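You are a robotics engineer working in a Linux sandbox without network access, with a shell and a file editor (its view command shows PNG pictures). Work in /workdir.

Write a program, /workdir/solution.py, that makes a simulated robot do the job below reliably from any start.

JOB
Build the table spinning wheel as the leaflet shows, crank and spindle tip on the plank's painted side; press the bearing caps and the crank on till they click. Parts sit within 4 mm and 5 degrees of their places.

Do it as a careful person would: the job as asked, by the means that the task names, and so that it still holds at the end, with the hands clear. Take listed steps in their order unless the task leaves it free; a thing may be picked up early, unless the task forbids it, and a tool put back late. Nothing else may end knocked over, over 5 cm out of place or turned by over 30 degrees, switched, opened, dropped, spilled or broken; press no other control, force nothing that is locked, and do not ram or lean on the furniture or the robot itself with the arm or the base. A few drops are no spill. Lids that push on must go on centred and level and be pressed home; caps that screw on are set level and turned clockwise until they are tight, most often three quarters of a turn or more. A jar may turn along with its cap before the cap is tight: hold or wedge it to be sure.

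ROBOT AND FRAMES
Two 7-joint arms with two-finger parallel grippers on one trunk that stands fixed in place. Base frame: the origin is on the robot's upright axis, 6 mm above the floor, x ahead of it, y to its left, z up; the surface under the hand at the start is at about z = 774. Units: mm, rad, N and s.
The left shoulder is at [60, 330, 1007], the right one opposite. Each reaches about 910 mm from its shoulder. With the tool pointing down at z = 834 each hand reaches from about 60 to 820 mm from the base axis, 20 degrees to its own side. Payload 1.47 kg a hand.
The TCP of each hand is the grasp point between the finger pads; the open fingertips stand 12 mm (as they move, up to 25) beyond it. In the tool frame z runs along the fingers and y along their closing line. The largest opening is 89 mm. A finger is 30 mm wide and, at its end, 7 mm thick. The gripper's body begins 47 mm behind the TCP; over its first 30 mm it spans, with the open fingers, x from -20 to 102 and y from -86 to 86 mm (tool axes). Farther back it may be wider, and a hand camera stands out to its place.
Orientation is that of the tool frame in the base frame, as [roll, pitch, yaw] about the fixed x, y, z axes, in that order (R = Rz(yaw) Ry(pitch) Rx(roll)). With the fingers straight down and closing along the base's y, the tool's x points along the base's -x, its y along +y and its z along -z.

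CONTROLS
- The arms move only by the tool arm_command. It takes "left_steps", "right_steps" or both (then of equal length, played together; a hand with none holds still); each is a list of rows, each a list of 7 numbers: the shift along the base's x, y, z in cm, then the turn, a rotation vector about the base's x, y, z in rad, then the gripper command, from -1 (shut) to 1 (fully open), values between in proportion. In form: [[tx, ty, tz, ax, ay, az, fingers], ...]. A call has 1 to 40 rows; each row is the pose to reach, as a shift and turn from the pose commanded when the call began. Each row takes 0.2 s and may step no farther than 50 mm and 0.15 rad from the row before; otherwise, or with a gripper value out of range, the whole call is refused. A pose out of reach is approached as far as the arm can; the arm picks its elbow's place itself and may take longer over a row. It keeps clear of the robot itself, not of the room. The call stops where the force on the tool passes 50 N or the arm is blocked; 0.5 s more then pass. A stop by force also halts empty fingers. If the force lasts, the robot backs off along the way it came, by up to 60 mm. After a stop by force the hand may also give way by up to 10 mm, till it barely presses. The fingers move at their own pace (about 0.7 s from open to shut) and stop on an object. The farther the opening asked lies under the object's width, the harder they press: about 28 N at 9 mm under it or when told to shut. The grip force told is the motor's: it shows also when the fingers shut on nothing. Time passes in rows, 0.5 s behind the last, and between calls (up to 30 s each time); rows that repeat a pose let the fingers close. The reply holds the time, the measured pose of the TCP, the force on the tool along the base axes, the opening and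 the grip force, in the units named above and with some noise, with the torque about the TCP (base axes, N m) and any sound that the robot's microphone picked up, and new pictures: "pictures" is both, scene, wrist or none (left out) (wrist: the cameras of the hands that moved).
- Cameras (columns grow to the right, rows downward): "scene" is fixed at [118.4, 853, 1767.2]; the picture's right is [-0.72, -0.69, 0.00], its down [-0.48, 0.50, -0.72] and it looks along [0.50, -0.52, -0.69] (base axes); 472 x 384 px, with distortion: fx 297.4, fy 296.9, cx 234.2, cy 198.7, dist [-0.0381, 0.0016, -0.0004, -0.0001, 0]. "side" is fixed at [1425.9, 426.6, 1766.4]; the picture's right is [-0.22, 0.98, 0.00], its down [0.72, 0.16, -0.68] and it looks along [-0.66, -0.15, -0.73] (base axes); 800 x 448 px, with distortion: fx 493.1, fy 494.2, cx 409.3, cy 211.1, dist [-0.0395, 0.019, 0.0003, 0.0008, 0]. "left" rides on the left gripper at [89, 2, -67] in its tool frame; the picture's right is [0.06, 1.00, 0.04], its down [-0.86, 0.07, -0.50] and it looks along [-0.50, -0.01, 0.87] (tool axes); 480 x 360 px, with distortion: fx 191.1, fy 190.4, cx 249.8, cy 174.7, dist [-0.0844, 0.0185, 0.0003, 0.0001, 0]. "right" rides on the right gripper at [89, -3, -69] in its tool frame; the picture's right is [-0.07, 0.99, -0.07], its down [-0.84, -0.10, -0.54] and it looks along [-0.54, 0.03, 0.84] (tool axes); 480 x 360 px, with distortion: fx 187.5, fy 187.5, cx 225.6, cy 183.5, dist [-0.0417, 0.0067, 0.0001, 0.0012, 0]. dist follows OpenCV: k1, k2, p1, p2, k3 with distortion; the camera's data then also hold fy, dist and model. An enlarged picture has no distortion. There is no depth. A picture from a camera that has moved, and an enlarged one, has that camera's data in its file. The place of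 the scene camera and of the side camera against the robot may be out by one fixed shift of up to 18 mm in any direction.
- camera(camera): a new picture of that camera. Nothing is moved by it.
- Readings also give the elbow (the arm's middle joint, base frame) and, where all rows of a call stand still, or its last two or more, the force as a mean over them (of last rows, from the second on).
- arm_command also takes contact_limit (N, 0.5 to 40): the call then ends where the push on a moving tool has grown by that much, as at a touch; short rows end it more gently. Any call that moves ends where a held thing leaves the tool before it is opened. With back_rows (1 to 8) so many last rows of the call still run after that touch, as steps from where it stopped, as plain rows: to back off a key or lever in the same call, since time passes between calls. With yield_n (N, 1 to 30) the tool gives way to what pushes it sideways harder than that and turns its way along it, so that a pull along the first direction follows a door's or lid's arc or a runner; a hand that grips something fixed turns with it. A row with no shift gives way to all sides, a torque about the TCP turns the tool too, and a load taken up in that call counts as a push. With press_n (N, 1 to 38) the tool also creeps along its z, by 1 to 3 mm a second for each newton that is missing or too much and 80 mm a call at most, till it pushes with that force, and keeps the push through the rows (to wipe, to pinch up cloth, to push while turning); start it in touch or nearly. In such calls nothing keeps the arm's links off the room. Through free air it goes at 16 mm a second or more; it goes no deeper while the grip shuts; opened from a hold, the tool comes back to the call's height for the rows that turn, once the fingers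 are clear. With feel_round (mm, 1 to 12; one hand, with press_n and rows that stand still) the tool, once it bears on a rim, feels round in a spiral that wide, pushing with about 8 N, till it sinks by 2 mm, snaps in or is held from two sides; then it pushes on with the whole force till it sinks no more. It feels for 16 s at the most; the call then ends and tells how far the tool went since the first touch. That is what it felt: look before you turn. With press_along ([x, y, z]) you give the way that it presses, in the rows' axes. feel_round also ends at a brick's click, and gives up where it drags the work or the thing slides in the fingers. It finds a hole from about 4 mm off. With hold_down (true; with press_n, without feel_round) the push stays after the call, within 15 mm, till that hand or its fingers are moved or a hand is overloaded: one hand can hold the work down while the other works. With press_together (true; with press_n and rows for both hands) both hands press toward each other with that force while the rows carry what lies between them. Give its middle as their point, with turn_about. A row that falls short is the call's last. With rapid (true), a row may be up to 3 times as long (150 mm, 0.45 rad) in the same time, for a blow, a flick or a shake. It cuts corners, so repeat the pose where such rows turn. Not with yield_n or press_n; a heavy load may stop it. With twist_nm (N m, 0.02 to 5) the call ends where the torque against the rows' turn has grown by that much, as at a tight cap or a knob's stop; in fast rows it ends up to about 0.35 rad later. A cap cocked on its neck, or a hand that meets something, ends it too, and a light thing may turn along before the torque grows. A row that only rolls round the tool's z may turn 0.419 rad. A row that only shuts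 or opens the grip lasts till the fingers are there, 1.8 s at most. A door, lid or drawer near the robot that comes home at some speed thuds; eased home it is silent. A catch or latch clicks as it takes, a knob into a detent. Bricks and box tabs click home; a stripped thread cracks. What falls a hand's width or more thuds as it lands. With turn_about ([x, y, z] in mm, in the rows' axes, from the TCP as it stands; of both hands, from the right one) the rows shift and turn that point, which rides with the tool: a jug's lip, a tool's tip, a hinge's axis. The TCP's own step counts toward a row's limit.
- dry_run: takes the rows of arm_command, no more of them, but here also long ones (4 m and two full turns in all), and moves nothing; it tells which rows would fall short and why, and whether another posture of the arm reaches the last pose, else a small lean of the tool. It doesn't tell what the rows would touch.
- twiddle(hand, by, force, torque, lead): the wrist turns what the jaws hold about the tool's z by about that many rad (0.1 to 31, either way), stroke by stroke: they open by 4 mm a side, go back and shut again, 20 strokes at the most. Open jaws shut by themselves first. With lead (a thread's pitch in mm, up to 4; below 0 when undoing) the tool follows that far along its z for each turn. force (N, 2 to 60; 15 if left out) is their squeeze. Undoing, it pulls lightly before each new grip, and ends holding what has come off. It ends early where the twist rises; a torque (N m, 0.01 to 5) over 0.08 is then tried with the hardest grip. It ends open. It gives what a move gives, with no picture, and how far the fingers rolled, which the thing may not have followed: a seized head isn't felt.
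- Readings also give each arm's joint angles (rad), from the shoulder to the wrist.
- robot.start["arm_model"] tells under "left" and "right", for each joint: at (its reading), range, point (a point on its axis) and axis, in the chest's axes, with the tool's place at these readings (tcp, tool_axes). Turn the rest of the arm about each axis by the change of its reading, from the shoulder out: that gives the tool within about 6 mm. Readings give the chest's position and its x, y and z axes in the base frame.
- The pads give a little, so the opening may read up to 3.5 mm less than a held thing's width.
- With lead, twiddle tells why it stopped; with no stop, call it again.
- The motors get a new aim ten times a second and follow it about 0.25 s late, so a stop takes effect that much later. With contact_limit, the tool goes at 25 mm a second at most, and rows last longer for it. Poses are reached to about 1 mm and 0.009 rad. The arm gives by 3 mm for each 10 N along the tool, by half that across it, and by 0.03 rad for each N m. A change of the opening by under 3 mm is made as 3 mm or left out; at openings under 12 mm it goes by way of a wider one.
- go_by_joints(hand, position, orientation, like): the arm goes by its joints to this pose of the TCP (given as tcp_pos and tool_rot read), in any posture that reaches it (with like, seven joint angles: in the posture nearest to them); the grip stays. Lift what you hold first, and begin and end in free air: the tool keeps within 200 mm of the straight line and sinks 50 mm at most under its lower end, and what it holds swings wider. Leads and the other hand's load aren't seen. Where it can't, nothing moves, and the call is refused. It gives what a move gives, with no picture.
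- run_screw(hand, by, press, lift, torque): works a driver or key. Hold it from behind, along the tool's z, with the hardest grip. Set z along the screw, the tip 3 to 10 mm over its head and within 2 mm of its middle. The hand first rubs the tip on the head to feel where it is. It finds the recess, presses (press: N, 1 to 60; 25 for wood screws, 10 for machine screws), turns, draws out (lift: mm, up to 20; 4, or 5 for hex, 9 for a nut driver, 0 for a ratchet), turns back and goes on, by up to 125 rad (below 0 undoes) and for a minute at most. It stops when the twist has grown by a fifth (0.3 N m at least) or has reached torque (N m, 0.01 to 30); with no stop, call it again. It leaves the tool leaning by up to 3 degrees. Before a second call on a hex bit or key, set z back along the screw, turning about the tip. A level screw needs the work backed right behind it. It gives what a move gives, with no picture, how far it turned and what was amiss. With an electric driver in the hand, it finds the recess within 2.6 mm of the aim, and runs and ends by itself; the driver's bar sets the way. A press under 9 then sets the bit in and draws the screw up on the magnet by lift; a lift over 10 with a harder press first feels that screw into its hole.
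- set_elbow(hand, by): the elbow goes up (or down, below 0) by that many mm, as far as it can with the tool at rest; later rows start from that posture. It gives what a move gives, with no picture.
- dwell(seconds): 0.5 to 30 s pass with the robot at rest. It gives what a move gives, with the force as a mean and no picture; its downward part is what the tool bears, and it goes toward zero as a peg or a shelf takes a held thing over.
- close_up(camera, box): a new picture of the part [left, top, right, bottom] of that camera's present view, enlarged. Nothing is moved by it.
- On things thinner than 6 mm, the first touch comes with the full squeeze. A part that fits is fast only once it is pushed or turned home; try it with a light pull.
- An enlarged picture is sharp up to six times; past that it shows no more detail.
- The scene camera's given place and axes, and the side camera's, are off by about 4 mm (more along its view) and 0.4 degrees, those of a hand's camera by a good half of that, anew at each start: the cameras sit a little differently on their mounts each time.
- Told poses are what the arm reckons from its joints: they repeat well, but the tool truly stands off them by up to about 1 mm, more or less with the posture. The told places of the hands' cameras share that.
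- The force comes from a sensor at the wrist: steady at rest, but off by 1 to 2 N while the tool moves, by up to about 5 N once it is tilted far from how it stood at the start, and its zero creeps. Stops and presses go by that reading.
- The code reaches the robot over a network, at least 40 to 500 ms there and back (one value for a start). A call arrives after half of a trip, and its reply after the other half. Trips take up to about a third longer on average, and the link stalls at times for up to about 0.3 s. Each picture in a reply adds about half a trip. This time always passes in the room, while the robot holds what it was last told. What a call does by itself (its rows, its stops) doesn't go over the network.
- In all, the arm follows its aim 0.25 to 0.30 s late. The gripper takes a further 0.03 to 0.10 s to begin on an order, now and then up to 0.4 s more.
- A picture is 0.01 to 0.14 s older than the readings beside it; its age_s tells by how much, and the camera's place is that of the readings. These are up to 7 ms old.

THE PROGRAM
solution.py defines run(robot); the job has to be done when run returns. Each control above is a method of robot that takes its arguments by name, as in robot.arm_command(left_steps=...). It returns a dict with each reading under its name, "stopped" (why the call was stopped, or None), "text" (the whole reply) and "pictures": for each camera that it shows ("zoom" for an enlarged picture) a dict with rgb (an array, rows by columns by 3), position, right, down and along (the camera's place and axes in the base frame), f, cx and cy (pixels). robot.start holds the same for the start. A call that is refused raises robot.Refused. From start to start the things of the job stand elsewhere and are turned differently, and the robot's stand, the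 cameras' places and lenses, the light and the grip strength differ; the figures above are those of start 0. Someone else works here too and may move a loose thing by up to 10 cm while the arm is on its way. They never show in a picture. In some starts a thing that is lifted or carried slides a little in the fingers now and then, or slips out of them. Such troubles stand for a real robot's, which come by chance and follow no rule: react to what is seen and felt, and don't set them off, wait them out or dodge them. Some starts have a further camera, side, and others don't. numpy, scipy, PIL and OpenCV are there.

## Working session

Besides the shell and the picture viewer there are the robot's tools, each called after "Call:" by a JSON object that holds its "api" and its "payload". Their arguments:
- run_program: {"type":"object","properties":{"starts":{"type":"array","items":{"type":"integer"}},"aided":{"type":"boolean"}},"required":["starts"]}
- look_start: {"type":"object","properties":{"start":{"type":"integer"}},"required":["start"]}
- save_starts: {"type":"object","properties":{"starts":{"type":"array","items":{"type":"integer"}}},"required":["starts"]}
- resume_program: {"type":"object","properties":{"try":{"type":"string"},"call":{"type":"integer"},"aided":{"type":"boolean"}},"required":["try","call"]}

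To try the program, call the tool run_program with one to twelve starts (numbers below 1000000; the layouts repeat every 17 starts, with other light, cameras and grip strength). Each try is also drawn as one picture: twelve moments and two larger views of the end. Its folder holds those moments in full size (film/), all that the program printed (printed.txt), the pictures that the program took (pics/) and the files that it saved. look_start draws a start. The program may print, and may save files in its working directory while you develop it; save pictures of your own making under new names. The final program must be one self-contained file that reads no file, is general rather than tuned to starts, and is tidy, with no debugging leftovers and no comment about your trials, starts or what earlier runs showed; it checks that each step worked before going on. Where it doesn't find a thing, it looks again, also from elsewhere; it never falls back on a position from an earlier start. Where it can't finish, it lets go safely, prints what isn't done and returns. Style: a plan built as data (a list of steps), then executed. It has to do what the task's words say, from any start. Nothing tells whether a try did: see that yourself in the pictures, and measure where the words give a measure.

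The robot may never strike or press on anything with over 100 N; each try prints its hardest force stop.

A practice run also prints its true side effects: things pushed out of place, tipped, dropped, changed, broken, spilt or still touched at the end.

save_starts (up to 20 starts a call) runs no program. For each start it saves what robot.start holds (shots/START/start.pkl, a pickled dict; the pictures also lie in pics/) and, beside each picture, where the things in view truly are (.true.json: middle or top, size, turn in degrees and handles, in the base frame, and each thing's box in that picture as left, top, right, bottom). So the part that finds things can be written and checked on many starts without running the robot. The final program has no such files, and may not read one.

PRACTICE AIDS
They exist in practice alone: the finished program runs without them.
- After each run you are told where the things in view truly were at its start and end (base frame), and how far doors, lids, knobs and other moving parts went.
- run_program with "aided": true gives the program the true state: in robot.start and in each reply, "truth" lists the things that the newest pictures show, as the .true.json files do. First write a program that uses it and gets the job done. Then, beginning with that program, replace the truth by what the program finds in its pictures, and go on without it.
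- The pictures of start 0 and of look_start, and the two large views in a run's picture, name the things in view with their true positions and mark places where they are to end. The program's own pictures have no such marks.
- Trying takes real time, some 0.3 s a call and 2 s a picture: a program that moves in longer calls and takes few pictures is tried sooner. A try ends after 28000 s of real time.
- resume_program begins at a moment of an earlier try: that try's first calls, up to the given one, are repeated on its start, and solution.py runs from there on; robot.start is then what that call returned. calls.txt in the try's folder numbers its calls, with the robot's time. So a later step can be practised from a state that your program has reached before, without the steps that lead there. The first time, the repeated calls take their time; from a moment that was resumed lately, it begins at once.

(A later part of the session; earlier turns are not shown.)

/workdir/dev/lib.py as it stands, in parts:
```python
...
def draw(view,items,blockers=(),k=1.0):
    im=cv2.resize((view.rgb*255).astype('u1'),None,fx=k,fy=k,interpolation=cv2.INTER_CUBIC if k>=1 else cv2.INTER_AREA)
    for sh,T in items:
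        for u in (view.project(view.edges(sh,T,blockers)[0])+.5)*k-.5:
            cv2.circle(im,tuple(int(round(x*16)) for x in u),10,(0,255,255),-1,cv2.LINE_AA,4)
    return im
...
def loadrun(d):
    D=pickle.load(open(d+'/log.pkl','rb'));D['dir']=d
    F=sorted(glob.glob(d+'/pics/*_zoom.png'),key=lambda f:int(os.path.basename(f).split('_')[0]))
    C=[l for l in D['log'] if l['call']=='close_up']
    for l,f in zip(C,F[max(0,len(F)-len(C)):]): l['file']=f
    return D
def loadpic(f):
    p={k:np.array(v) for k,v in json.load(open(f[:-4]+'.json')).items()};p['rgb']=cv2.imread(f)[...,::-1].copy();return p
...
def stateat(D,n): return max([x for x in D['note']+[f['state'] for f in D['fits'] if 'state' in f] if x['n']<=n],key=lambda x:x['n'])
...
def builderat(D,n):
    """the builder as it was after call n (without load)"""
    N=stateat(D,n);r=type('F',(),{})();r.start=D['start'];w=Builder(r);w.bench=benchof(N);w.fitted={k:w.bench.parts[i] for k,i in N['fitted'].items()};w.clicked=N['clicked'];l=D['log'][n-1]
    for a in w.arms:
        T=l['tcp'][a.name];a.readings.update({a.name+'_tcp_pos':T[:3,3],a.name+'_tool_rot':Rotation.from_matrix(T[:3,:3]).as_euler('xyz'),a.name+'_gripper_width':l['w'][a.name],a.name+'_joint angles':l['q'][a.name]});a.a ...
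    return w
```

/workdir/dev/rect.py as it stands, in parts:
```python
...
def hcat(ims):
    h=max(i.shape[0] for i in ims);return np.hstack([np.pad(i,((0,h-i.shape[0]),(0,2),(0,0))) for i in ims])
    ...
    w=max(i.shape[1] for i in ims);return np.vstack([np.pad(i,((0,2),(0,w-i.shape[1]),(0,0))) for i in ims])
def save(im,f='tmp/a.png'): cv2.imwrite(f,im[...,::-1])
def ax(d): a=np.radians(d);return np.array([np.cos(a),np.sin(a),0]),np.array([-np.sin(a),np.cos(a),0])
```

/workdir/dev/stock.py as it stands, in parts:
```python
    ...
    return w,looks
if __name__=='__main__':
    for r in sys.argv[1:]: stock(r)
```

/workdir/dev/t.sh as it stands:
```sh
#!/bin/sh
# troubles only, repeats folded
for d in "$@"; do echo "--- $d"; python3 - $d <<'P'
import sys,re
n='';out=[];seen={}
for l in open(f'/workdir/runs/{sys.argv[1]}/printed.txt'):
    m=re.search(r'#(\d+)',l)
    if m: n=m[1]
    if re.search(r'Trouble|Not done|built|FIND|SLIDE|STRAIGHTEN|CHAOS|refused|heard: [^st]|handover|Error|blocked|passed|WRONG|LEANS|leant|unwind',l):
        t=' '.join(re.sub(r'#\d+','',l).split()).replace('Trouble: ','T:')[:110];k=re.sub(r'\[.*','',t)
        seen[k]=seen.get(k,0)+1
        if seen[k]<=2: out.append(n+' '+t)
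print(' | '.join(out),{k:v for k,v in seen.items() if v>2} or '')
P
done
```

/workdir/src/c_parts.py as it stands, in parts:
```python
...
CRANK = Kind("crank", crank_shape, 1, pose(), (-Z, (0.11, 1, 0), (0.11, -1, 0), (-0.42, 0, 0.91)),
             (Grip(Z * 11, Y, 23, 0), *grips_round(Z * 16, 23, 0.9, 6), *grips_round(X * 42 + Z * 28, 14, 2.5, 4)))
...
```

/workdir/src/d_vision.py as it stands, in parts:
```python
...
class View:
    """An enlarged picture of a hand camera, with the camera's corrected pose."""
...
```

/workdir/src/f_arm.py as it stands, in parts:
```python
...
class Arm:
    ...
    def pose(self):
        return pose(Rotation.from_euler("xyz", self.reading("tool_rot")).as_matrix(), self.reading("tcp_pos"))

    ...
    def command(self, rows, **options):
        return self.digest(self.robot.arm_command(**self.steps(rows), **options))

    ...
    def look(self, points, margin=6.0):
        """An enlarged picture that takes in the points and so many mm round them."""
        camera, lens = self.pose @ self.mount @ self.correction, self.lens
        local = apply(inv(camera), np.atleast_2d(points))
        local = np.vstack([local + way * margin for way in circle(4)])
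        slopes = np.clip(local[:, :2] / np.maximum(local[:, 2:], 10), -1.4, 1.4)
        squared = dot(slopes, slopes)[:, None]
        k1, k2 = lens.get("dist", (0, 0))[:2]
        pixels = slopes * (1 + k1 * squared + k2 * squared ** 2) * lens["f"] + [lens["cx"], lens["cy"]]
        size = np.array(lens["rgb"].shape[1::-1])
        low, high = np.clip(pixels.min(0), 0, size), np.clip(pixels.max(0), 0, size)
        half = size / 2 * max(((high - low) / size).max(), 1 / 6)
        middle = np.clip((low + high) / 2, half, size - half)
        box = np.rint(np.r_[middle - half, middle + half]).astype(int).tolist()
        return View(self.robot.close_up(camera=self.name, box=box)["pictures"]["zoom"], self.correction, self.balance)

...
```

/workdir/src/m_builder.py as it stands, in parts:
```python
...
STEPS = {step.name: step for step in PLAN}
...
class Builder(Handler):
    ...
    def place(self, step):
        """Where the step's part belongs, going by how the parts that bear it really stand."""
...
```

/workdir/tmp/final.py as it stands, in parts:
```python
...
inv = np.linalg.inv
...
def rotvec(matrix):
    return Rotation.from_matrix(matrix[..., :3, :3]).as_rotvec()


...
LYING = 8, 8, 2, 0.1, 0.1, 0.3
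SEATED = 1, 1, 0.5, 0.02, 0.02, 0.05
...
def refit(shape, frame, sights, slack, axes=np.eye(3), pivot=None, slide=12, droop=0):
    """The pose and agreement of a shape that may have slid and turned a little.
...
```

View /workdir/runs/032_start115/film.png

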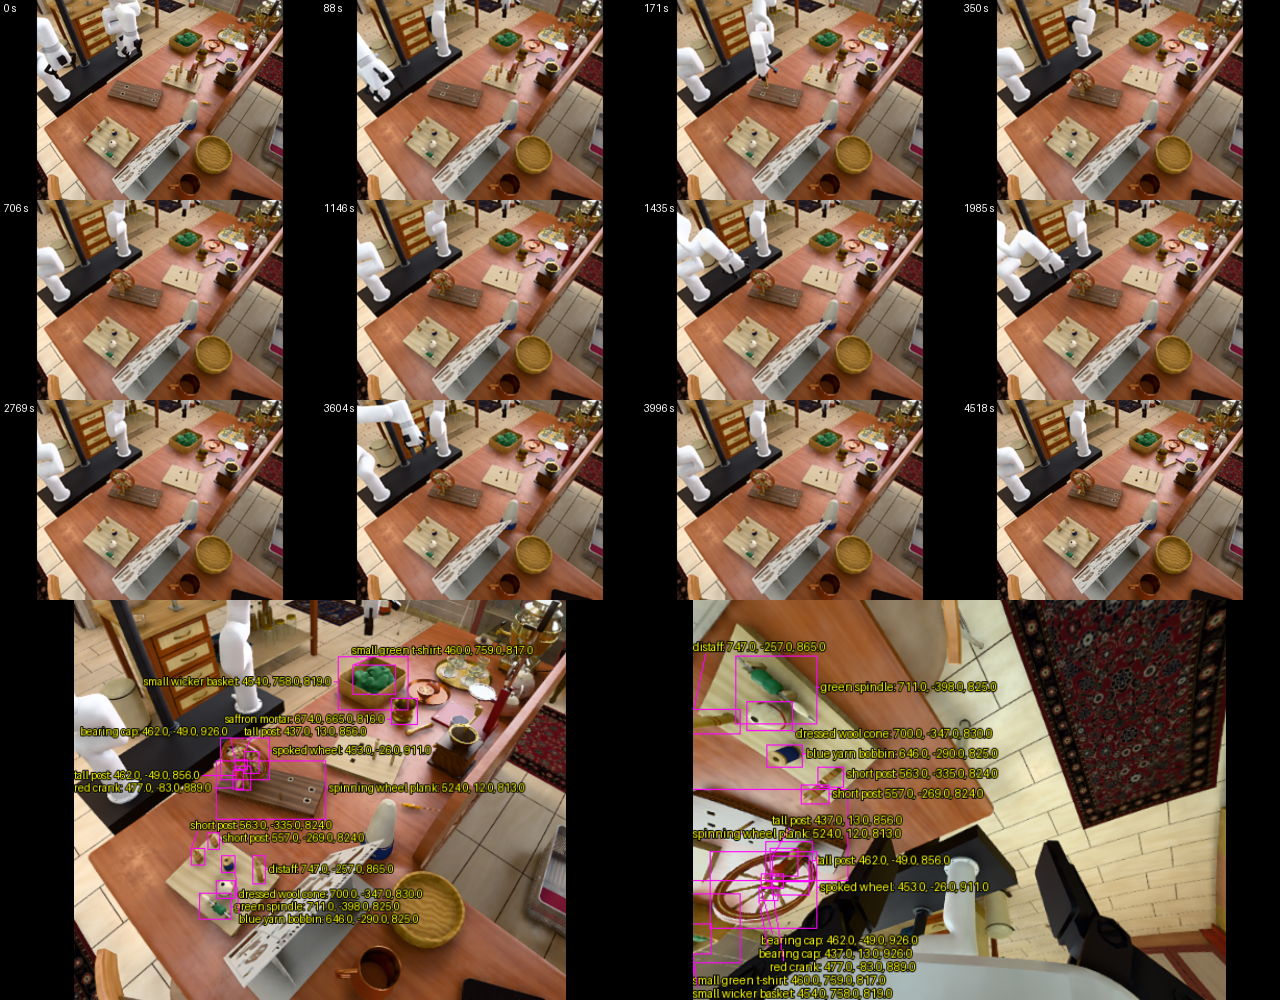

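```bash
cd /workdir; cat > dev/short.py <<'E'
# ---- dev: give up early
TRIES = 9
E
cat dev/build.sh; sh dev/build.sh dev/short.py; cat src/d_vision.py
```

```text
#!/bin/sh
cd /workdir; cat src/*.py "$@" dev/rec.py > solution.py; python3 -m py_compile solution.py
# ---------------------------------------------------------------------------- seeing

DIRECTIONS = 12
Fit = namedtuple("Fit", "pose support seen information")


def camera_pose(picture):
    axes = np.column_stack([picture["right"], picture["down"], picture["along"]])
    return pose(rot(rotvec(axes)), picture["position"])


def ramp(value, low, high):
    return np.clip((value - low) / (high - low), 0, 1)


def colour_likeness(rgb):
    """For each of COLOURS, how well each pixel agrees with it (0 to 1)."""
    hue, saturation, value = cv2.split(cv2.cvtColor(rgb, cv2.COLOR_RGB2HSV))

    def band(low, high, soft):
        off = abs((hue - (low + high) / 2 + 180) % 360 - 180) - (high - low) / 2
        return ramp(off, soft, 0)

    lit = ramp(value, 0.06, 0.14)
    return [lit * like for like in (
        band(22, 46, 8) * ramp(saturation, 0.05, 0.15),
        band(5, 30, 10) * ramp(saturation, 0.2, 0.45),
        band(-25, 15, 9) * ramp(saturation, 0.45, 0.68),
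        band(75, 185, 25) * ramp(saturation, 0.1, 0.25),
        band(200, 255, 20) * ramp(saturation, 0.2, 0.35),
        ramp(saturation, 0.6, 0.4) * ramp(value, 0.15, 0.35),
        band(25, 48, 8) * ramp(saturation, 0.5, 0.78))]


class View:
    """An enlarged picture of a hand camera, with the camera's corrected pose."""

    def __init__(self, picture, correction, balance):
        self.told = camera_pose(picture)
        self.pose = self.told @ correction
        self.f = picture["f"]
        self.centre = np.array([picture["cx"], picture["cy"]]) - 0.5
        self.rgb = np.asarray(picture["rgb"], np.float32) / 255
        self.size = np.array(self.rgb.shape[1::-1])
        self.lab = cv2.GaussianBlur(cv2.cvtColor(self.rgb, cv2.COLOR_RGB2Lab), (0, 0), 0.8)
        self.balance = balance
        self.cached_cues = {}

    @property
    def eye(self):
        return self.pose[:3, 3]

    def local(self, points):
        return (points - self.eye) @ self.pose[:3, :3]

    def project(self, points):
        local = self.local(points)
        return local[..., :2] / np.maximum(local[..., 2:], 1) * self.f + self.centre

    def pixel_size(self, points):
        return np.maximum(self.local(points)[..., 2], 1) / self.f

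    def frames(self, points):
        pixels = self.project(points)
        return ((pixels > 2) & (pixels < self.size - 3)).all(-1)

    def unhidden(self, shape, frame, points, blockers):
        """Which of these points of the shape show in the picture."""
        points = apply(frame, points)
        keep = self.frames(points)
        for solid, place in [(shape, frame), *(blocker for blocker in blockers if blocker[0] is not shape)]:
            back = inv(place)
            keep[keep] = ~solid.hides(apply(back, points[keep]), apply(back, self.eye), -0.25 if solid is shape else -1)
        return keep

    def edges(self, shape, frame, blockers, most=None):
        """The visible edge points, their normals in the picture, and which way along them is brighter."""
        rows = thinned(shape.edges(apply(inv(frame), self.eye)), most)
        rows = rows[self.unhidden(shape, frame, rows[:, :3], blockers)]
        points = apply(frame, rows[:, :3])
        pixels = self.project(points)
        along = self.project(points + rows[:, 3:6] @ frame[:3, :3].T) - pixels
        normals = unit(along)[:, ::-1] * [1, -1]
        bright = np.sign(dot(self.project(points + rows[:, 6:] @ frame[:3, :3].T) - pixels, normals))
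        keep = norm(along, axis=1) * self.pixel_size(points) > 0.25
        return points[keep], normals[keep], bright[keep]

    def skin(self, shape, frame, blockers, most=None):
        rows = thinned(shape.skin, most)
        rows = rows[self.unhidden(shape, frame, rows[:, :3], blockers)]
        return apply(frame, rows[:, :3]), rows[:, 3].astype(int)

    def match(self, points, normals, bright, reach):
        """How far along its normal (mm) each point's edge shows, and how clearly (0 to 1)."""
        size = self.pixel_size(points)
        width = np.maximum(reach / size, 1.2)[:, None]
        half = int(min(np.median(width) * 1.5, 30)) + 3
        offsets = np.arange(-half, half + 1.0)
        line = self.project(points)[:, None] + normals[:, None] * offsets[:, None]
        aside = (normals[:, ::-1] * [1, -1])[:, None]
        profile = sum(cv2.remap(self.lab, (line + aside * k).astype(np.float32), None, cv2.INTER_LINEAR,
                                borderMode=cv2.BORDER_REPLICATE) for k in (-2, -0.7, 0.7, 2)) / 4
        change = profile[:, 2:] - profile[:, :-2]
        strength = norm(change, axis=2)
        before, here, after = strength[:, :-2], strength[:, 1:-1], strength[:, 2:]
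        peak = (here >= before) & (here > after) & (change[:, 1:-1, 0] * bright[:, None] >= 0)
        where = offsets[2:-2] + 0.5 * (before - after) / np.minimum(before - 2 * here + after, -1e-6) * peak
        clarity = peak * here ** 2 / (here ** 2 + 3.5 ** 2) * (abs(where) < 1.5 * width)
        best = np.arange(len(points)), (clarity * here ** 0.3 * np.exp(-(where / width) ** 2)).argmax(1)
        return where[best] * size, clarity[best]

    def cues(self, shrink):
        """Maps of the shrunk picture: an edge in each direction, then the likeness to each colour."""
        if shrink not in self.cached_cues:
            rgb = cv2.resize(self.rgb, None, fx=1 / shrink, fy=1 / shrink, interpolation=cv2.INTER_AREA)
            lab = cv2.GaussianBlur(cv2.cvtColor(rgb, cv2.COLOR_RGB2Lab), (0, 0), 0.6)
            gx, gy = (cv2.Scharr(lab, -1, *order) / 16 for order in ((1, 0), (0, 1)))
            xx, xy, yy = dot(gx, gx), dot(gx, gy), dot(gy, gy)
            total = xx + yy + 1e-6
            maps = []
            for c, s, _ in circle(2 * DIRECTIONS)[:DIRECTIONS]:
                share = (xx * c * c + 2 * xy * c * s + yy * s * s) / total
                edge = cv2.dilate(share ** 6 * total / (total + 5.0 ** 2), np.ones((2, 2)))
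                maps.append(cv2.blur(edge, (2, 2), anchor=(0, 0)))
            maps = np.pad(np.array(maps + colour_likeness(rgb * np.float32(self.balance))), ((0, 0), (1, 1), (1, 1)))
            self.cached_cues[shrink] = (maps * 255).astype(np.uint8)
        return self.cached_cues[shrink]

    def likeness(self, shape, frame, shifts, step, blockers):
        """How well the picture agrees with the shape at each shift of its pose (0 to 1)."""
        shrink = max(1.0, round(2 * 0.6 * step / self.pixel_size(apply(frame, shape.middle))) / 2)
        cues = self.cues(shrink)
        moves = (shifts @ self.pose[:3, :3]).astype(np.float32)
        centre = ((self.centre + 0.5) / shrink + 1).astype(np.float32)

        def mean_cue(points, channels):
            if len(points) < 6:
                return np.zeros(len(shifts))
            local = self.local(points).astype(np.float32)
            gain = np.float32(self.f / shrink) / np.maximum(local[:, 2:] + moves[:, 2], 1)
            u, v = (np.clip((local[:, k, None] + moves[:, k]) * gain + centre[k], 0, cues.shape[2 - k] - 1)
                    .astype(np.int32) for k in (0, 1))
            index = (channels.astype(np.int32)[:, None] * cues.shape[1] + v) * cues.shape[2] + u
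            return cues.take(index).sum(0, dtype=np.int32) / (255 * (len(points) + 2))

        points, normals, _ = self.edges(shape, frame, blockers, 200)
        directions = np.rint(np.arctan2(normals[:, 1], normals[:, 0]) * DIRECTIONS / PI) % DIRECTIONS
        spots, colours = self.skin(shape, frame, blockers, 80)
        return mean_cue(points, directions) * (0.3 + 0.7 * mean_cue(spots, DIRECTIONS + colours))


def thinned(rows, most):
    if most is None or len(rows) <= most:
        return rows
    return rows[(np.arange(most) * 0.6180339887 % 1 * len(rows)).astype(int)]


def fit(shape, start, sights, slack, axes=np.eye(3), pivot=None, reaches=(3, 2, 1.2, 0.8, 0.6)):
    """Moves a pose till the shape's edges lie on those of the pictures.

    sights are pairs of a view and what may hide the shape in it. slack is how far the start may
    be off: three shifts along the axes, then three turns round them at the pivot.
    """
    pivot = shape.middle if pivot is None else pivot
    frame = start.copy()
    whiten = np.kron(np.eye(2), axes.T) / np.asarray(slack, float)[:, None]
    for reach in np.maximum(reaches, shape.roughness):
        centre = apply(frame, pivot)
        rows = []
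        for view, blockers in sights:
            points, normals, bright = view.edges(shape, frame, blockers)
            if len(points):
                slopes = (view.project(points) - view.centre) / view.f
                push = np.column_stack([normals, -dot(normals, slopes)]) @ view.pose[:3, :3].T
                rows.append(np.column_stack([push, np.cross(points - centre, push), view.pixel_size(points),
                                             *view.match(points, normals, bright, reach)]))
        if not rows:
            return Fit(start, 0.0, 0, np.zeros((6, 6)))
        rows = np.vstack(rows)
        jacobian, (size, gap, clarity) = rows[:, :6], rows[:, 6:].T
        drift = whiten @ np.r_[centre - apply(start, pivot), rotvec(frame @ inv(start))]
        move = np.zeros(6)
        for tolerance in (1.5, 0.8, 0.5, 0.4):
            miss = (gap - jacobian @ move) / (tolerance * np.maximum(reach, 1.5 * size))
            weighted = jacobian.T * (clarity / (1 + miss ** 2) ** 2 / (0.5 ** 2 + size ** 2))
            move = np.linalg.solve(weighted @ jacobian + whiten.T @ whiten, weighted @ gap - whiten.T @ drift)
        frame = shifted(turned(frame, rot(move[3:]), centre), move[:3])
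    support = np.mean(clarity * (abs(gap - jacobian @ move) < np.maximum(shape.roughness, size)))
    return Fit(frame, support, len(rows), weighted @ jacobian)
```

Call:
{"api": "run_program", "payload": {"starts": [115,7012], "aided": true}}

```text
start 115: the program ran to its end; ended at 1032 s after 481 calls; force stops 0; side effects: none; picture: runs/033_start115/film.png
truly, at the start (base frame, mm): spinning wheel plank middle [524.0, 12.0, 813.0], turned 22.0 degrees; tall post middle [650.0, 389.0, 852.0], turned 104.0 degrees; short post middle [557.0, -269.0, 824.0], turned 5.0 degrees; tall post middle [673.0, 296.0, 852.0], turned 104.0 degrees; short post middle [563.0, -335.0, 824.0], turned 95.0 degrees; spoked wheel middle [754.0, 365.0, 891.0], turned -76.0 degrees; green spindle middle [711.0, -398.0, 825.0], turned -85.0 degrees; distaff middle [747.0, -257.0, 865.0], turned -87.0 degrees; dressed wool cone middle [700.0, -347.0, 830.0], turned 72.0 degrees; blue yarn bobbin middle [646.0, -290.0, 825.0], turned 19.0 degrees; bearing cap middle [586.0, 355.0, 815.0], turned -31.0 degrees; bearing cap middle [613.0, 265.0, 815.0], turned 171.0 degrees; red crank middle [556.0, -414.0, 822.0], turned 12.0 degrees; wheel parts board middle [699.0, 352.0, 839.0], turned -76.0 degrees
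truly, at the end (base frame, mm): spinning wheel plank middle [524.0, 12.0, 813.0], turned 22.0 degrees; tall post middle [463.0, -50.0, 856.0], turned -158.0 degrees; short post middle [647.0, 89.0, 828.0], turned 22.0 degrees; tall post middle [437.0, 14.0, 856.0], turned -158.0 degrees; short post middle [666.0, 43.0, 828.0], turned 22.0 degrees; spoked wheel middle [453.0, -25.0, 911.0], turned 22.0 degrees; green spindle middle [664.0, 49.0, 857.0], turned 22.0 degrees; distaff middle [559.0, 78.0, 869.0], turned -168.0 degrees; dressed wool cone middle [559.0, 79.0, 930.0], turned 171.0 degrees; blue yarn bobbin middle [595.0, -10.0, 829.0], turned -35.0 degrees; bearing cap middle [463.0, -50.0, 926.0], turned -159.0 degrees; bearing cap middle [437.0, 14.0, 926.0], turned -159.0 degrees; red crank middle [476.0, -82.0, 892.0], turned 22.0 degrees; small green t-shirt middle [460.0, 759.0, 817.0], its own corners (two of the hem, then the upper outer ends) [[437.0, 713.0, 789.0], [446.0, 778.0, 789.0], [444.0, 846.0, 789.0], [493.0, 692.0, 789.0]], the middle of its top edge [477.0, 813.0, 810.0], 20% lying open; small wicker basket middle [454.0, 758.0, 819.0], turned -93.0 degrees; saffron mortar middle [674.0, 665.0, 816.0], turned -93.0 degrees
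truly, parts that move: pepper mill crank turns from 0 (shut) to 360 (open) degrees: 0 at the start, 0 to 0 on the way, 0 at the end

start 7012: the program ran to its end; ended at 867 s after 429 calls; force stops 0; side effects: none; picture: runs/033_start7012/film.png
truly, at the start (base frame, mm): spinning wheel plank middle [488.0, -98.0, 802.0], turned 144.0 degrees; tall post middle [675.0, -448.0, 841.0], turned 91.0 degrees; short post middle [736.0, 173.0, 813.0], turned -82.0 degrees; tall post middle [673.0, -352.0, 841.0], turned -89.0 degrees; short post middle [726.0, 239.0, 813.0], turned -82.0 degrees; spoked wheel middle [579.0, -402.0, 880.0], turned 91.0 degrees; green spindle middle [574.0, 295.0, 813.0], turned 98.0 degrees; distaff middle [545.0, 150.0, 854.0], turned 128.0 degrees; dressed wool cone middle [584.0, 230.0, 819.0], turned 74.0 degrees; blue yarn bobbin middle [649.0, 183.0, 813.0], turned 61.0 degrees; bearing cap middle [747.0, -433.0, 803.0], turned -112.0 degrees; bearing cap middle [747.0, -356.0, 803.0], turned 167.0 degrees; red crank middle [689.0, 330.0, 810.0], turned 62.0 degrees; spindle parts board middle [631.0, 230.0, 794.0], turned 98.0 degrees; wheel parts board middle [636.0, -401.0, 828.0], turned 91.0 degrees
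truly, at the end (base frame, mm): spinning wheel plank middle [488.0, -98.0, 802.0], turned 144.0 degrees; tall post middle [574.0, -119.0, 845.0], turned 144.0 degrees; short post middle [357.0, -33.0, 817.0], turned 144.0 degrees; tall post middle [533.0, -175.0, 845.0], turned -36.0 degrees; short post middle [386.0, 7.0, 817.0], turned 144.0 degrees; spoked wheel middle [558.0, -141.0, 901.0], turned 144.0 degrees; green spindle middle [383.0, 2.0, 846.0], turned 144.0 degrees; distaff middle [413.0, -103.0, 858.0], turned 47.0 degrees; dressed wool cone middle [413.0, -103.0, 920.0], turned 53.0 degrees; blue yarn bobbin middle [470.0, -26.0, 817.0], turned 145.0 degrees; bearing cap middle [574.0, -119.0, 916.0], turned 143.0 degrees; bearing cap middle [533.0, -175.0, 916.0], turned 144.0 degrees; red crank middle [596.0, -90.0, 882.0], turned 144.0 degrees; saffron mortar middle [542.0, 578.0, 804.0], turned -87.0 degrees; small green t-shirt middle [318.0, 647.0, 805.0], its own corners (two of the hem, then the upper outer ends) [[301.0, 598.0, 778.0], [302.0, 664.0, 777.0], [292.0, 731.0, 777.0], [359.0, 584.0, 777.0]], the middle of its top edge [329.0, 703.0, 798.0], 20% lying open; pomegranate half middle [526.0, 768.0, 793.0], turned 69.0 degrees
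truly, parts that move: pepper mill crank turns from 0 (shut) to 360 (open) degrees: 0 at the start, 0 to 0 on the way, 0 at the end; pepper mill drawer slides from 0 (shut) to 70 (open) mm: -0 at the start, -0 to -0 on the way, -0 at the end
```

```bash
cd /workdir; sh dev/t.sh 033_start115 033_start7012; grep -n "crank\|wheel" runs/033_start115/printed.txt | cut -c1-140 | head -40; cat > dev/zooms.py <<'E'
# zooms.py run a b [scale]: montage of the close-ups of calls a..b of any run (no log needed)
import sys,glob,os,cv2,numpy as np
def zoomfiles(r):
    C=[int(l.split()[0]) for l in open(f'runs/{r}/calls.txt') if 'close_up' in l]
    F=sorted(glob.glob(f'runs/{r}/pics/*_zoom.png'),key=lambda f:int(os.path.basename(f).split('_')[0]))
    return dict(zip(C,F))
if __name__=='__main__':
    Zf=zoomfiles(sys.argv[1]);ns=[n for n in Zf if int(sys.argv[2])<=n<=int(sys.argv[3])] if ',' not in sys.argv[2] else [int(x) for x in sys.argv[2].split(',') if x]
    k=float(sys.argv[4]) if len(sys.argv)>4 else .5;ims=[]
    for n in ns:
        im=cv2.resize(cv2.imread(Zf[n]),(int(480*k),int(360*k)),interpolation=cv2.INTER_AREA);cv2.putText(im,str(n),(4,16),0,.6,(0,255,255),2);ims.append(im)
    c=min(len(ims),int(3/k));ims+=[0*ims[0]]*(-len(ims)%c)
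    cv2.imwrite('tmp/a.png',np.vstack([np.hstack(ims[i:i+c]) for i in range(0,len(ims),c)]))
E
rm -f tmp/a.png; python dev/zooms.py 032_start115 215 300 .5
```

```text
--- 033_start115
43 unwind right [ 0.2 0.3 -1.1 1.4 0.2 1.6 -0.2] | 168 unwind left [-1.7 0.5 1.5 1.4 -0.5 1.7 0.3] | 233 T:the wheel is not seen in its place | 442 off front tall post [-0.9 1. -0.8] [-0.8 -0.9 -5.9] WRONG | 447 off front tall post [-0.9 1. -0.8] [-0.8 -0.9 -5.9] LEANS | 447 STRAIGHTEN front tall post | 473 off wool cone [ 4. 1.8 -0.7] [-1.8 1.1 -0. ] WRONG | 478 The spinning wheel is built. 
--- 033_start7012
 unwind left [ 0.3 0.4 -1.3 1.4 0.4 1.7 -0.3] | 148 T:the rear tall post is not seen in its place | 160 unwind right [ 0.3 0.4 -1.3 1.4 0.4 1.7 -0.3] | 426 The spinning wheel is built. 
26:== #109 t=220 wheel
28:  #111 see wheel 0.63 d[-0.2  0.1 -0. ] r[-0.   0.   0.1] err [-0.3  0.2 -0.4]
29:  #116 see HELD wheel 0.55 d[0.3 0.1 1.1] r[ 2.1 -0.1 -0.7] err [ 0.  -0.6  0.6]
30:  #120 see HELD wheel 0.55 d[0.1 0.  0.2] r[-0.9  0.2  0. ] err [-0.7  0.2  0.2]
35:  #128 see wheel 0.55 d[ 0.   0.9 -0.3] r[0.5 0.2 0.7] err [-0.3  0.7 -0.3]
36:  off wheel [ 0.1 -0.  -0.2] [0.4 0.  0.4] 
66:== #210 t=430 crank
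67:  #215 see wheel 0.54 d[ 2.  -1.7 -1.3] r[-0.3 -0.1 -0.5] err [ 1.7 -1.1 -1.6]
69:  #217 see crank 0.46 d[-0.7 -0.3  0. ] r[0.  0.  0.5] err [-0.6 -1.7 -0.8]
70:  #223 see HELD crank 0.59 d[ 0.7  0.  -1. ] r[-0.   0.2 -0.3] err [-0.5 -2.2  0.3]
71:  #232 see HELD crank 0.57 d[ 0.8 -0.1 -0.7] r[ 0.2  0.6 -0. ] err [ 2.3 -3.5 -1. ]
72:  #233 see wheel 0.30 d[ 1.6 -1.9  0. ] r[0. 0. 0.] err [ 1.7 -1.1 -1.6]
73:Trouble: the wheel is not seen in its place
75:  #246 see HELD crank 0.60 d[ 0.9  0.3 -0.6] r[-0.2 -0.1  0.2] err [ 1.8 -3.6 -0.4]
76:  #247 see wheel 0.28 d[ 1.1 -1.9  0. ] r[0. 0. 0.] err [ 1.7 -1.1 -1.6]
79:  #254 see crank 0.45 d[ 0.1 -1.4  0.8] r[0.6 0.1 1. ] err [0.2 1.8 3.6]
80:  off crank [0.1 2.5 2.2] [ 0.4 -0.3  0.7] 
81:== #254 t=536 crank
155:  #442 see wheel 0.53 d[-0.1  1.5  0.5] r[-0.2 -0.1 -0.1] err [ 1.7 -0.6 -1.1]
158:  #442 see crank 0.41 d[ 0.1 -1.8 -0.4] r[-1.9 -0.1 -1.2] err [ 1.3 -2.   1.2]
167:  off wheel [ 1.   1.2 -1. ] [-0.1 -0.   0.1] 
170:  off crank [0.2 0.6 0.2] [-1.3  0.3 -0.3] 
186:  #468 see wheel 0.55 d[ 0.  -0.1 -0.1] r[0.1 0.  0. ] err [ 1.7 -0.7 -1.2]
189:  #468 see crank 0.43 d[-0.   0.2 -0.5] r[-1.2 -0.4 -0.2] err [ 1.3 -1.7  0.7]
198:The spinning wheel is built.
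```

View /workdir/tmp/a.png

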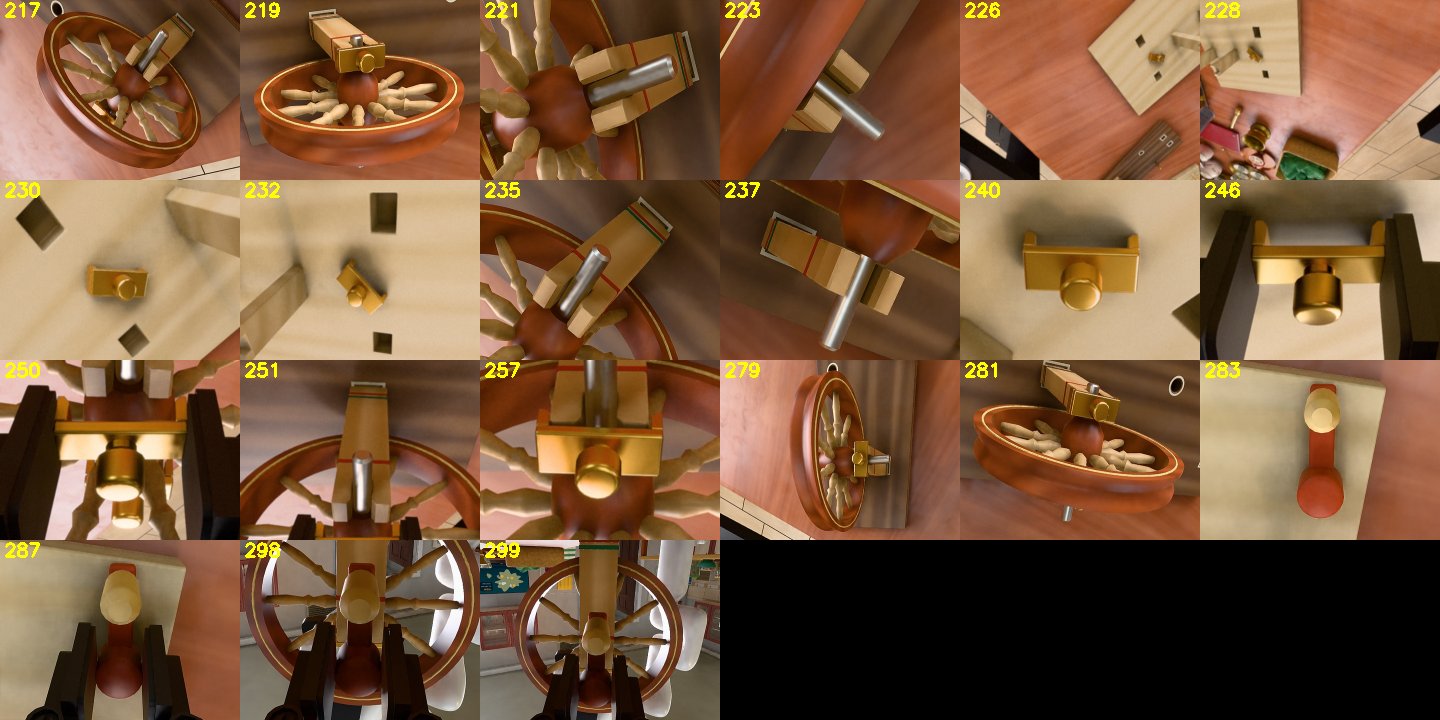

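```bash
cd /workdir; rm -f tmp/a.png; python dev/zooms.py 032_start115 300 362 .5; sed -n 298,330p runs/032_start115/calls.txt | tr '\n' ';' | sed 's/arm_command/A/g'; echo; head -25 runs/033_start115/printed.txt | cut -c1-130; sed -n 82,198p runs/033_start115/printed.txt | grep "see" | cut -c1-120 | sed 's/d\[.*err/err/' | tr -s ' ' | tr '\n' '|'
```

```text
298 690.8 s close_up;299 691.5 s close_up;300 693.7 s A;301 698.2 s A;302 699.5 s A;303 700.9 s A;304 705.7 s A;305 707.5 s A;306 708.6 s A;307 710.7 s A;308 715.6 s A;309 717.1 s A;310 718.5 s A;311 723.0 s A;312 726.0 s A;313 726.3 s close_up;314 726.9 s close_up;315 728.7 s A;316 730.0 s A;317 732.1 s A;318 736.4 s A;319 737.7 s A;320 739.5 s A;321 741.0 s A;322 741.2 s close_up;323 743.0 s A;324 744.3 s A;325 749.3 s A;326 752.8 s A;327 753.0 s close_up;328 759.1 s A;329 759.4 s close_up;330 762.1 s A;
   #39 stopped in row 9 (right hand): F changed by as much as was asked [-0.6, 0.4, 0.7]
felt 806.3 seen 805.6
  #43 slab [18.6  6.3 -0. ] 0.97
  unwind right [ 0.2  0.3 -1.1  1.4  0.2  1.6 -0.2]
  #51 slab [59.6 11.8  0. ] 0.98
== #55 t=111 rear tall post
  pick left lean [0, 0] open 25
  #57 see tall post 0.64 d[-0.2  0.5 -0. ] r[ 0.  -0.   0.7] err [ 0.1  0.7 -0.1]
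  #62 see HELD tall post 0.57 d[-0.7  0.2  0.3] r[-0.2  0.3 -0. ] err [-0.3  1.1 -0.4]
  #70 see HELD tall post 0.64 d[-0.2 -0.1 -0. ] r[-0.2  0.  -0.2] err [-0.3 -1.1 -1.1]
  #71 see plank 0.95 d[-0.2  0.3  0. ] r[-0.  -0.  -0.1] err [ 0.6 -0.3 -0.4]
   #78 stopped in row 10 (left hand): F changed by as much as was asked [0.1, 0.1, 0.5]
  #78 short -0.2 w 15.2
  #82 see tall post 0.64 d[-0.6  0.5 -0.1] r[-0.1 -0.  -0.1] err [0.2 0.3 0.3]
  off rear tall post [ 0.2  0.  -0.2] [-0.   0.2 -0. ] 
== #82 t=176 front tall post
  pick left lean [0, 0] open 25
  #84 see tall post 0.67 d[-0.4  0.3 -0. ] r[0.  0.  0.7] err [ 0.2 -0.1 -0.2]
  #91 see HELD tall post 0.62 d[-0.9 -0.1  0.5] r[ 0.2  0.2 -0.1] err [-0.7  0.7 -0.6]
  #99 see HELD tall post 0.67 d[-0.1 -0.5 -0.3] r[-0.3  0.2 -0.8] err [-1.4 -0.9 -0.6]
  #100 see plank 0.85 d[-0.4  0.9  0. ] r[0. 0. 0.] err [ 0.2  0.6 -0.4]
   #105 stopped in row 10 (left hand): F changed by as much as was asked [-0.6, -0.6, 0.5]
  #105 short -0.4 w 15.2
  #109 see tall post 0.65 d[ 0.1  0.2 -0.1] r[-0.4  0.4 -0.7] err [-0.5  0.2  0.3]
  off front tall post [ 0.3 -0.  -0.2] [ 0.   0.3 -0.3] 
 #274 see short post 0.64 err [ 0.2 0.6 -0.4]| #279 see HELD short post 0.64 err [ 0.3 1.1 -0.7]| #295 see HELD short post 0.64 err [-0.1 0.2 1. ]| #296 see plank 0.95 err [-0.7 0.4 -0.4]| #302 see short post 0.66 err [-0.5 0.2 0.3]| #305 see short post 0.78 err [-2.3 -2.3 -0.4]| #311 see HELD short post 0.77 err [-3.1 -2.4 -0.3]| #319 see HELD short post 0.82 err [ 1.2 -0.5 -0.7]| #320 see plank 0.98 err [ 1.2 -1.4 -0.4]| #330 see short post 0.84 err [ 1.1 -1.2 0.2]| #332 see spindle 0.69 err [-2.6 -3.3 -1.6]| #337 see HELD spindle 0.52 err [-4.3 -2.7 -0.9]| #341 see HELD spindle 0.67 err [ 2.7 -5.4 0.1]| #342 see short post 0.76 err [ 1.3 -3. 0.3]|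 #343 see short post 0.31 err [ 1.1 -1.2 0.2]| #354 see spindle 0.73 err [ 2.1 -4.6 -0.3]| #356 see distaff 0.70 err [ 0.6 -2.9 -0.8]| #361 see HELD distaff 0.66 err [ 0.8 -2.4 -1.2]| #369 see HELD distaff 0.69 err [ 2.1 -3.1 -1.3]| #370 see plank 0.87 err [ 0.5 -2.1 -0.4]| #384 see distaff 0.78 err [-0.2 -2.1 -0.2]| #386 see wool cone 0.70 err [-0.7 -2.9 -0.3]| #393 see HELD wool cone 0.63 err [-0.2 -3.4 1.3]| #396 see HELD wool cone 0.61 err [ 1.7 -1.6 2.2]| #397 see distaff 0.45 err [ 0.5 -2.3 -0.2]| #406 see wool cone 0.71 err [ 1.8 -2.5 1.3]| #408 see bobbin 0.80 err [-1.1 -1.9 -1. ]| #413 see HELD bobbin 0.67 err [-0.9 -2.1 -0.2]| #417 see HELD bobbin 0.72 err [ 1.1 -2.3 0.3]| #418 see plank 0.78 err [ 0.7 -0.3 -0.4]| #425 see bobbin 0.83 err [ 1.4 -1.9 -0.8]| #442 see tall post 0.46 err [ 0.1 -1.4 0.1]| #442 see tall post 0.31 err [-0.4 0.5 -0.1]| #442 see tall post 0.43 err [ 0.9 -1.1 -0.2]| #442 see wheel 0.53 err [ 1.7 -0.6 -1.1]| #442 see bearing cap 0.45 err [-0.5 -1. 0.9]| #442 see bearing cap 0.66 err [ 1.6 -1.4 0.6]| #442 see crank 0.41 err [ 1.3 -2. 1.2]| #447 see short post 0.46 err [ 0.5 -0.7 0.2]| #447 see short post 0.52 err [ 1. -0.1 -0.2]| #447 see spindle 0.53 err [ 0.8 -1.5 0.2]| #447 see distaff 0.52 err [-0.6 -1.5 -0.1]| #447 see wool cone 0.72 err [ 0.9 -1.1 0.7]| #447 see bobbin 0.51 err [ 0.8 -0.5 -0.6]| #452 see tall post 0.53 err [ 2.1 -1.2 -0.6]| #468 see tall post 0.46 err [ 0.4 -1.5 -0.1]| #468 see tall post 0.37 err [ 1.7 -0.6 -0.7]| #468 see wheel 0.55 err [ 1.7 -0.7 -1.2]| #468 see bearing cap 0.45 err [ 0.2 -1.2 0.2]| #468 see bearing cap 0.67 err [ 1.7 -1.5 0.6]| #468 see crank 0.43 err [ 1.3 -1.7 0.7]| #473 see short post 0.49 err [ 0.9 0.8 -0.1]| #473 see short post 0.55 err [ 1.3 0.6 -0.8]| #473 see spindle 0.55 err [ 0.9 -0.4 -0.1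]| #473 see distaff 0.49 err [-0.7 -0.9 -0.3]| #473 see wool cone 0.70 err [ 1.1 -0.4 0. ]| #478 see wool cone 0.73 err [ 0.9 -0.5 -0.5]| #478 see bobbin 0.49 err [ 1.1 0.2 -1.1]|
```

View /workdir/tmp/a.png

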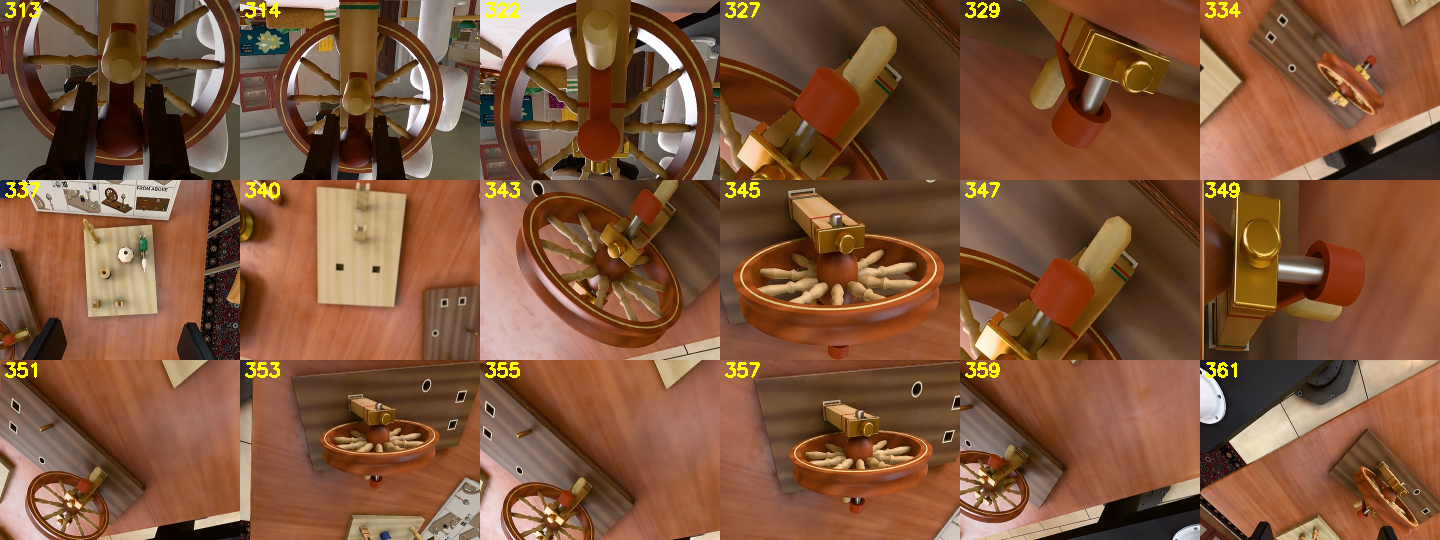

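```bash
cd /workdir; export OMP_NUM_THREADS=1 OPENBLAS_NUM_THREADS=1; cat > tmp/c115.py <<'E'
exec(open('dev/lib.py').read())
from zooms import zoomfiles
D=loadrun('runs/033_start115');w=builderat(D,210);N=stateat(D,210);Zf=zoomfiles('032_start115');b=w.bench
step=STEPS['crank'];sh=CRANK.shape(b.scale);P=w.place(step)
def S(n):
    v=View(loadpic(Zf[n]),N['fix']['right'],N['bal']['right']);return v,[(t.shape,t.pose) for t in b.parts+b.supports]
ims=[]
for ns in ((322,),(327,329),(347,349)):
    s=[S(n) for n in ns]
    for name,start,slack,k in (('seated',P,SEATED,{}),('lying',P,LYING,{}),('hinge',P,SEATED,dict(axes=b.plank.pose[:3,[1,2,0]],pivot=Z*8))):
        F,sc=refit(sh,start,s,slack,**k);print(ns,name,'%.2f'%sc,(F-P)[:3,3]@b.plank.pose[:3,:3],np.degrees(rotvec(F@inv(P)))@b.plank.pose[:3,:3])
    for v,bl in s: ims.append(draw(v,[(sh,F)],bl,.6))
save(hcat(ims))
for a in('left','right'): print(a,N['fix'][a][:3,3],np.degrees(rotvec(N['fix'][a])))
E
rm -f tmp/a.png; python tmp/c115.py
```

```text
(322,) seated 0.39 [1.29 0.4  0.22] [-0.32  0.09 -2.38]
(322,) lying 0.45 [1.08 0.96 0.18] [-1.27  0.01 -1.06]
(322,) hinge 0.46 [0.75 0.52 0.3 ] [-1.44 -0.56 -0.39]
(327, 329) seated 0.27 [ 0.31 -7.53 -0.65] [  1.75 -19.79  -0.19]
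(327, 329) lying 0.29 [ 0.63 -7.93 -1.43] [  3.35 -19.55  -0.61]
(327, 329) hinge 0.46 [ 0.67 -7.88 -0.28] [15.71 -0.31 -0.34]
(347, 349) seated 0.16 [-0.34  0.14  0.67] [1.32 1.15 2.29]
(347, 349) lying 0.22 [ 0.73 -1.84  0.01] [6.4  2.08 2.5 ]
(347, 349) hinge 0.44 [ 0.52 -7.52  0.42] [14.98 -0.47 -0.64]
left [ 1.91 -0.01 -0.51] [ 0.18 -0.25  0.06]
right [-2.22 -0.35 -1.55] [ 0.03  0.36 -0.27]
```

View /workdir/tmp/a.png

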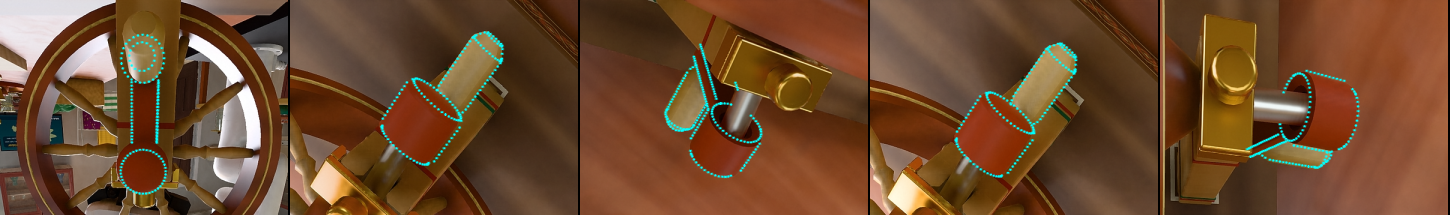

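```bash
cd /workdir; rm -f tmp/a.png; python dev/zooms.py 032_start7012 130 262 .42
```

```text
(no output)
```

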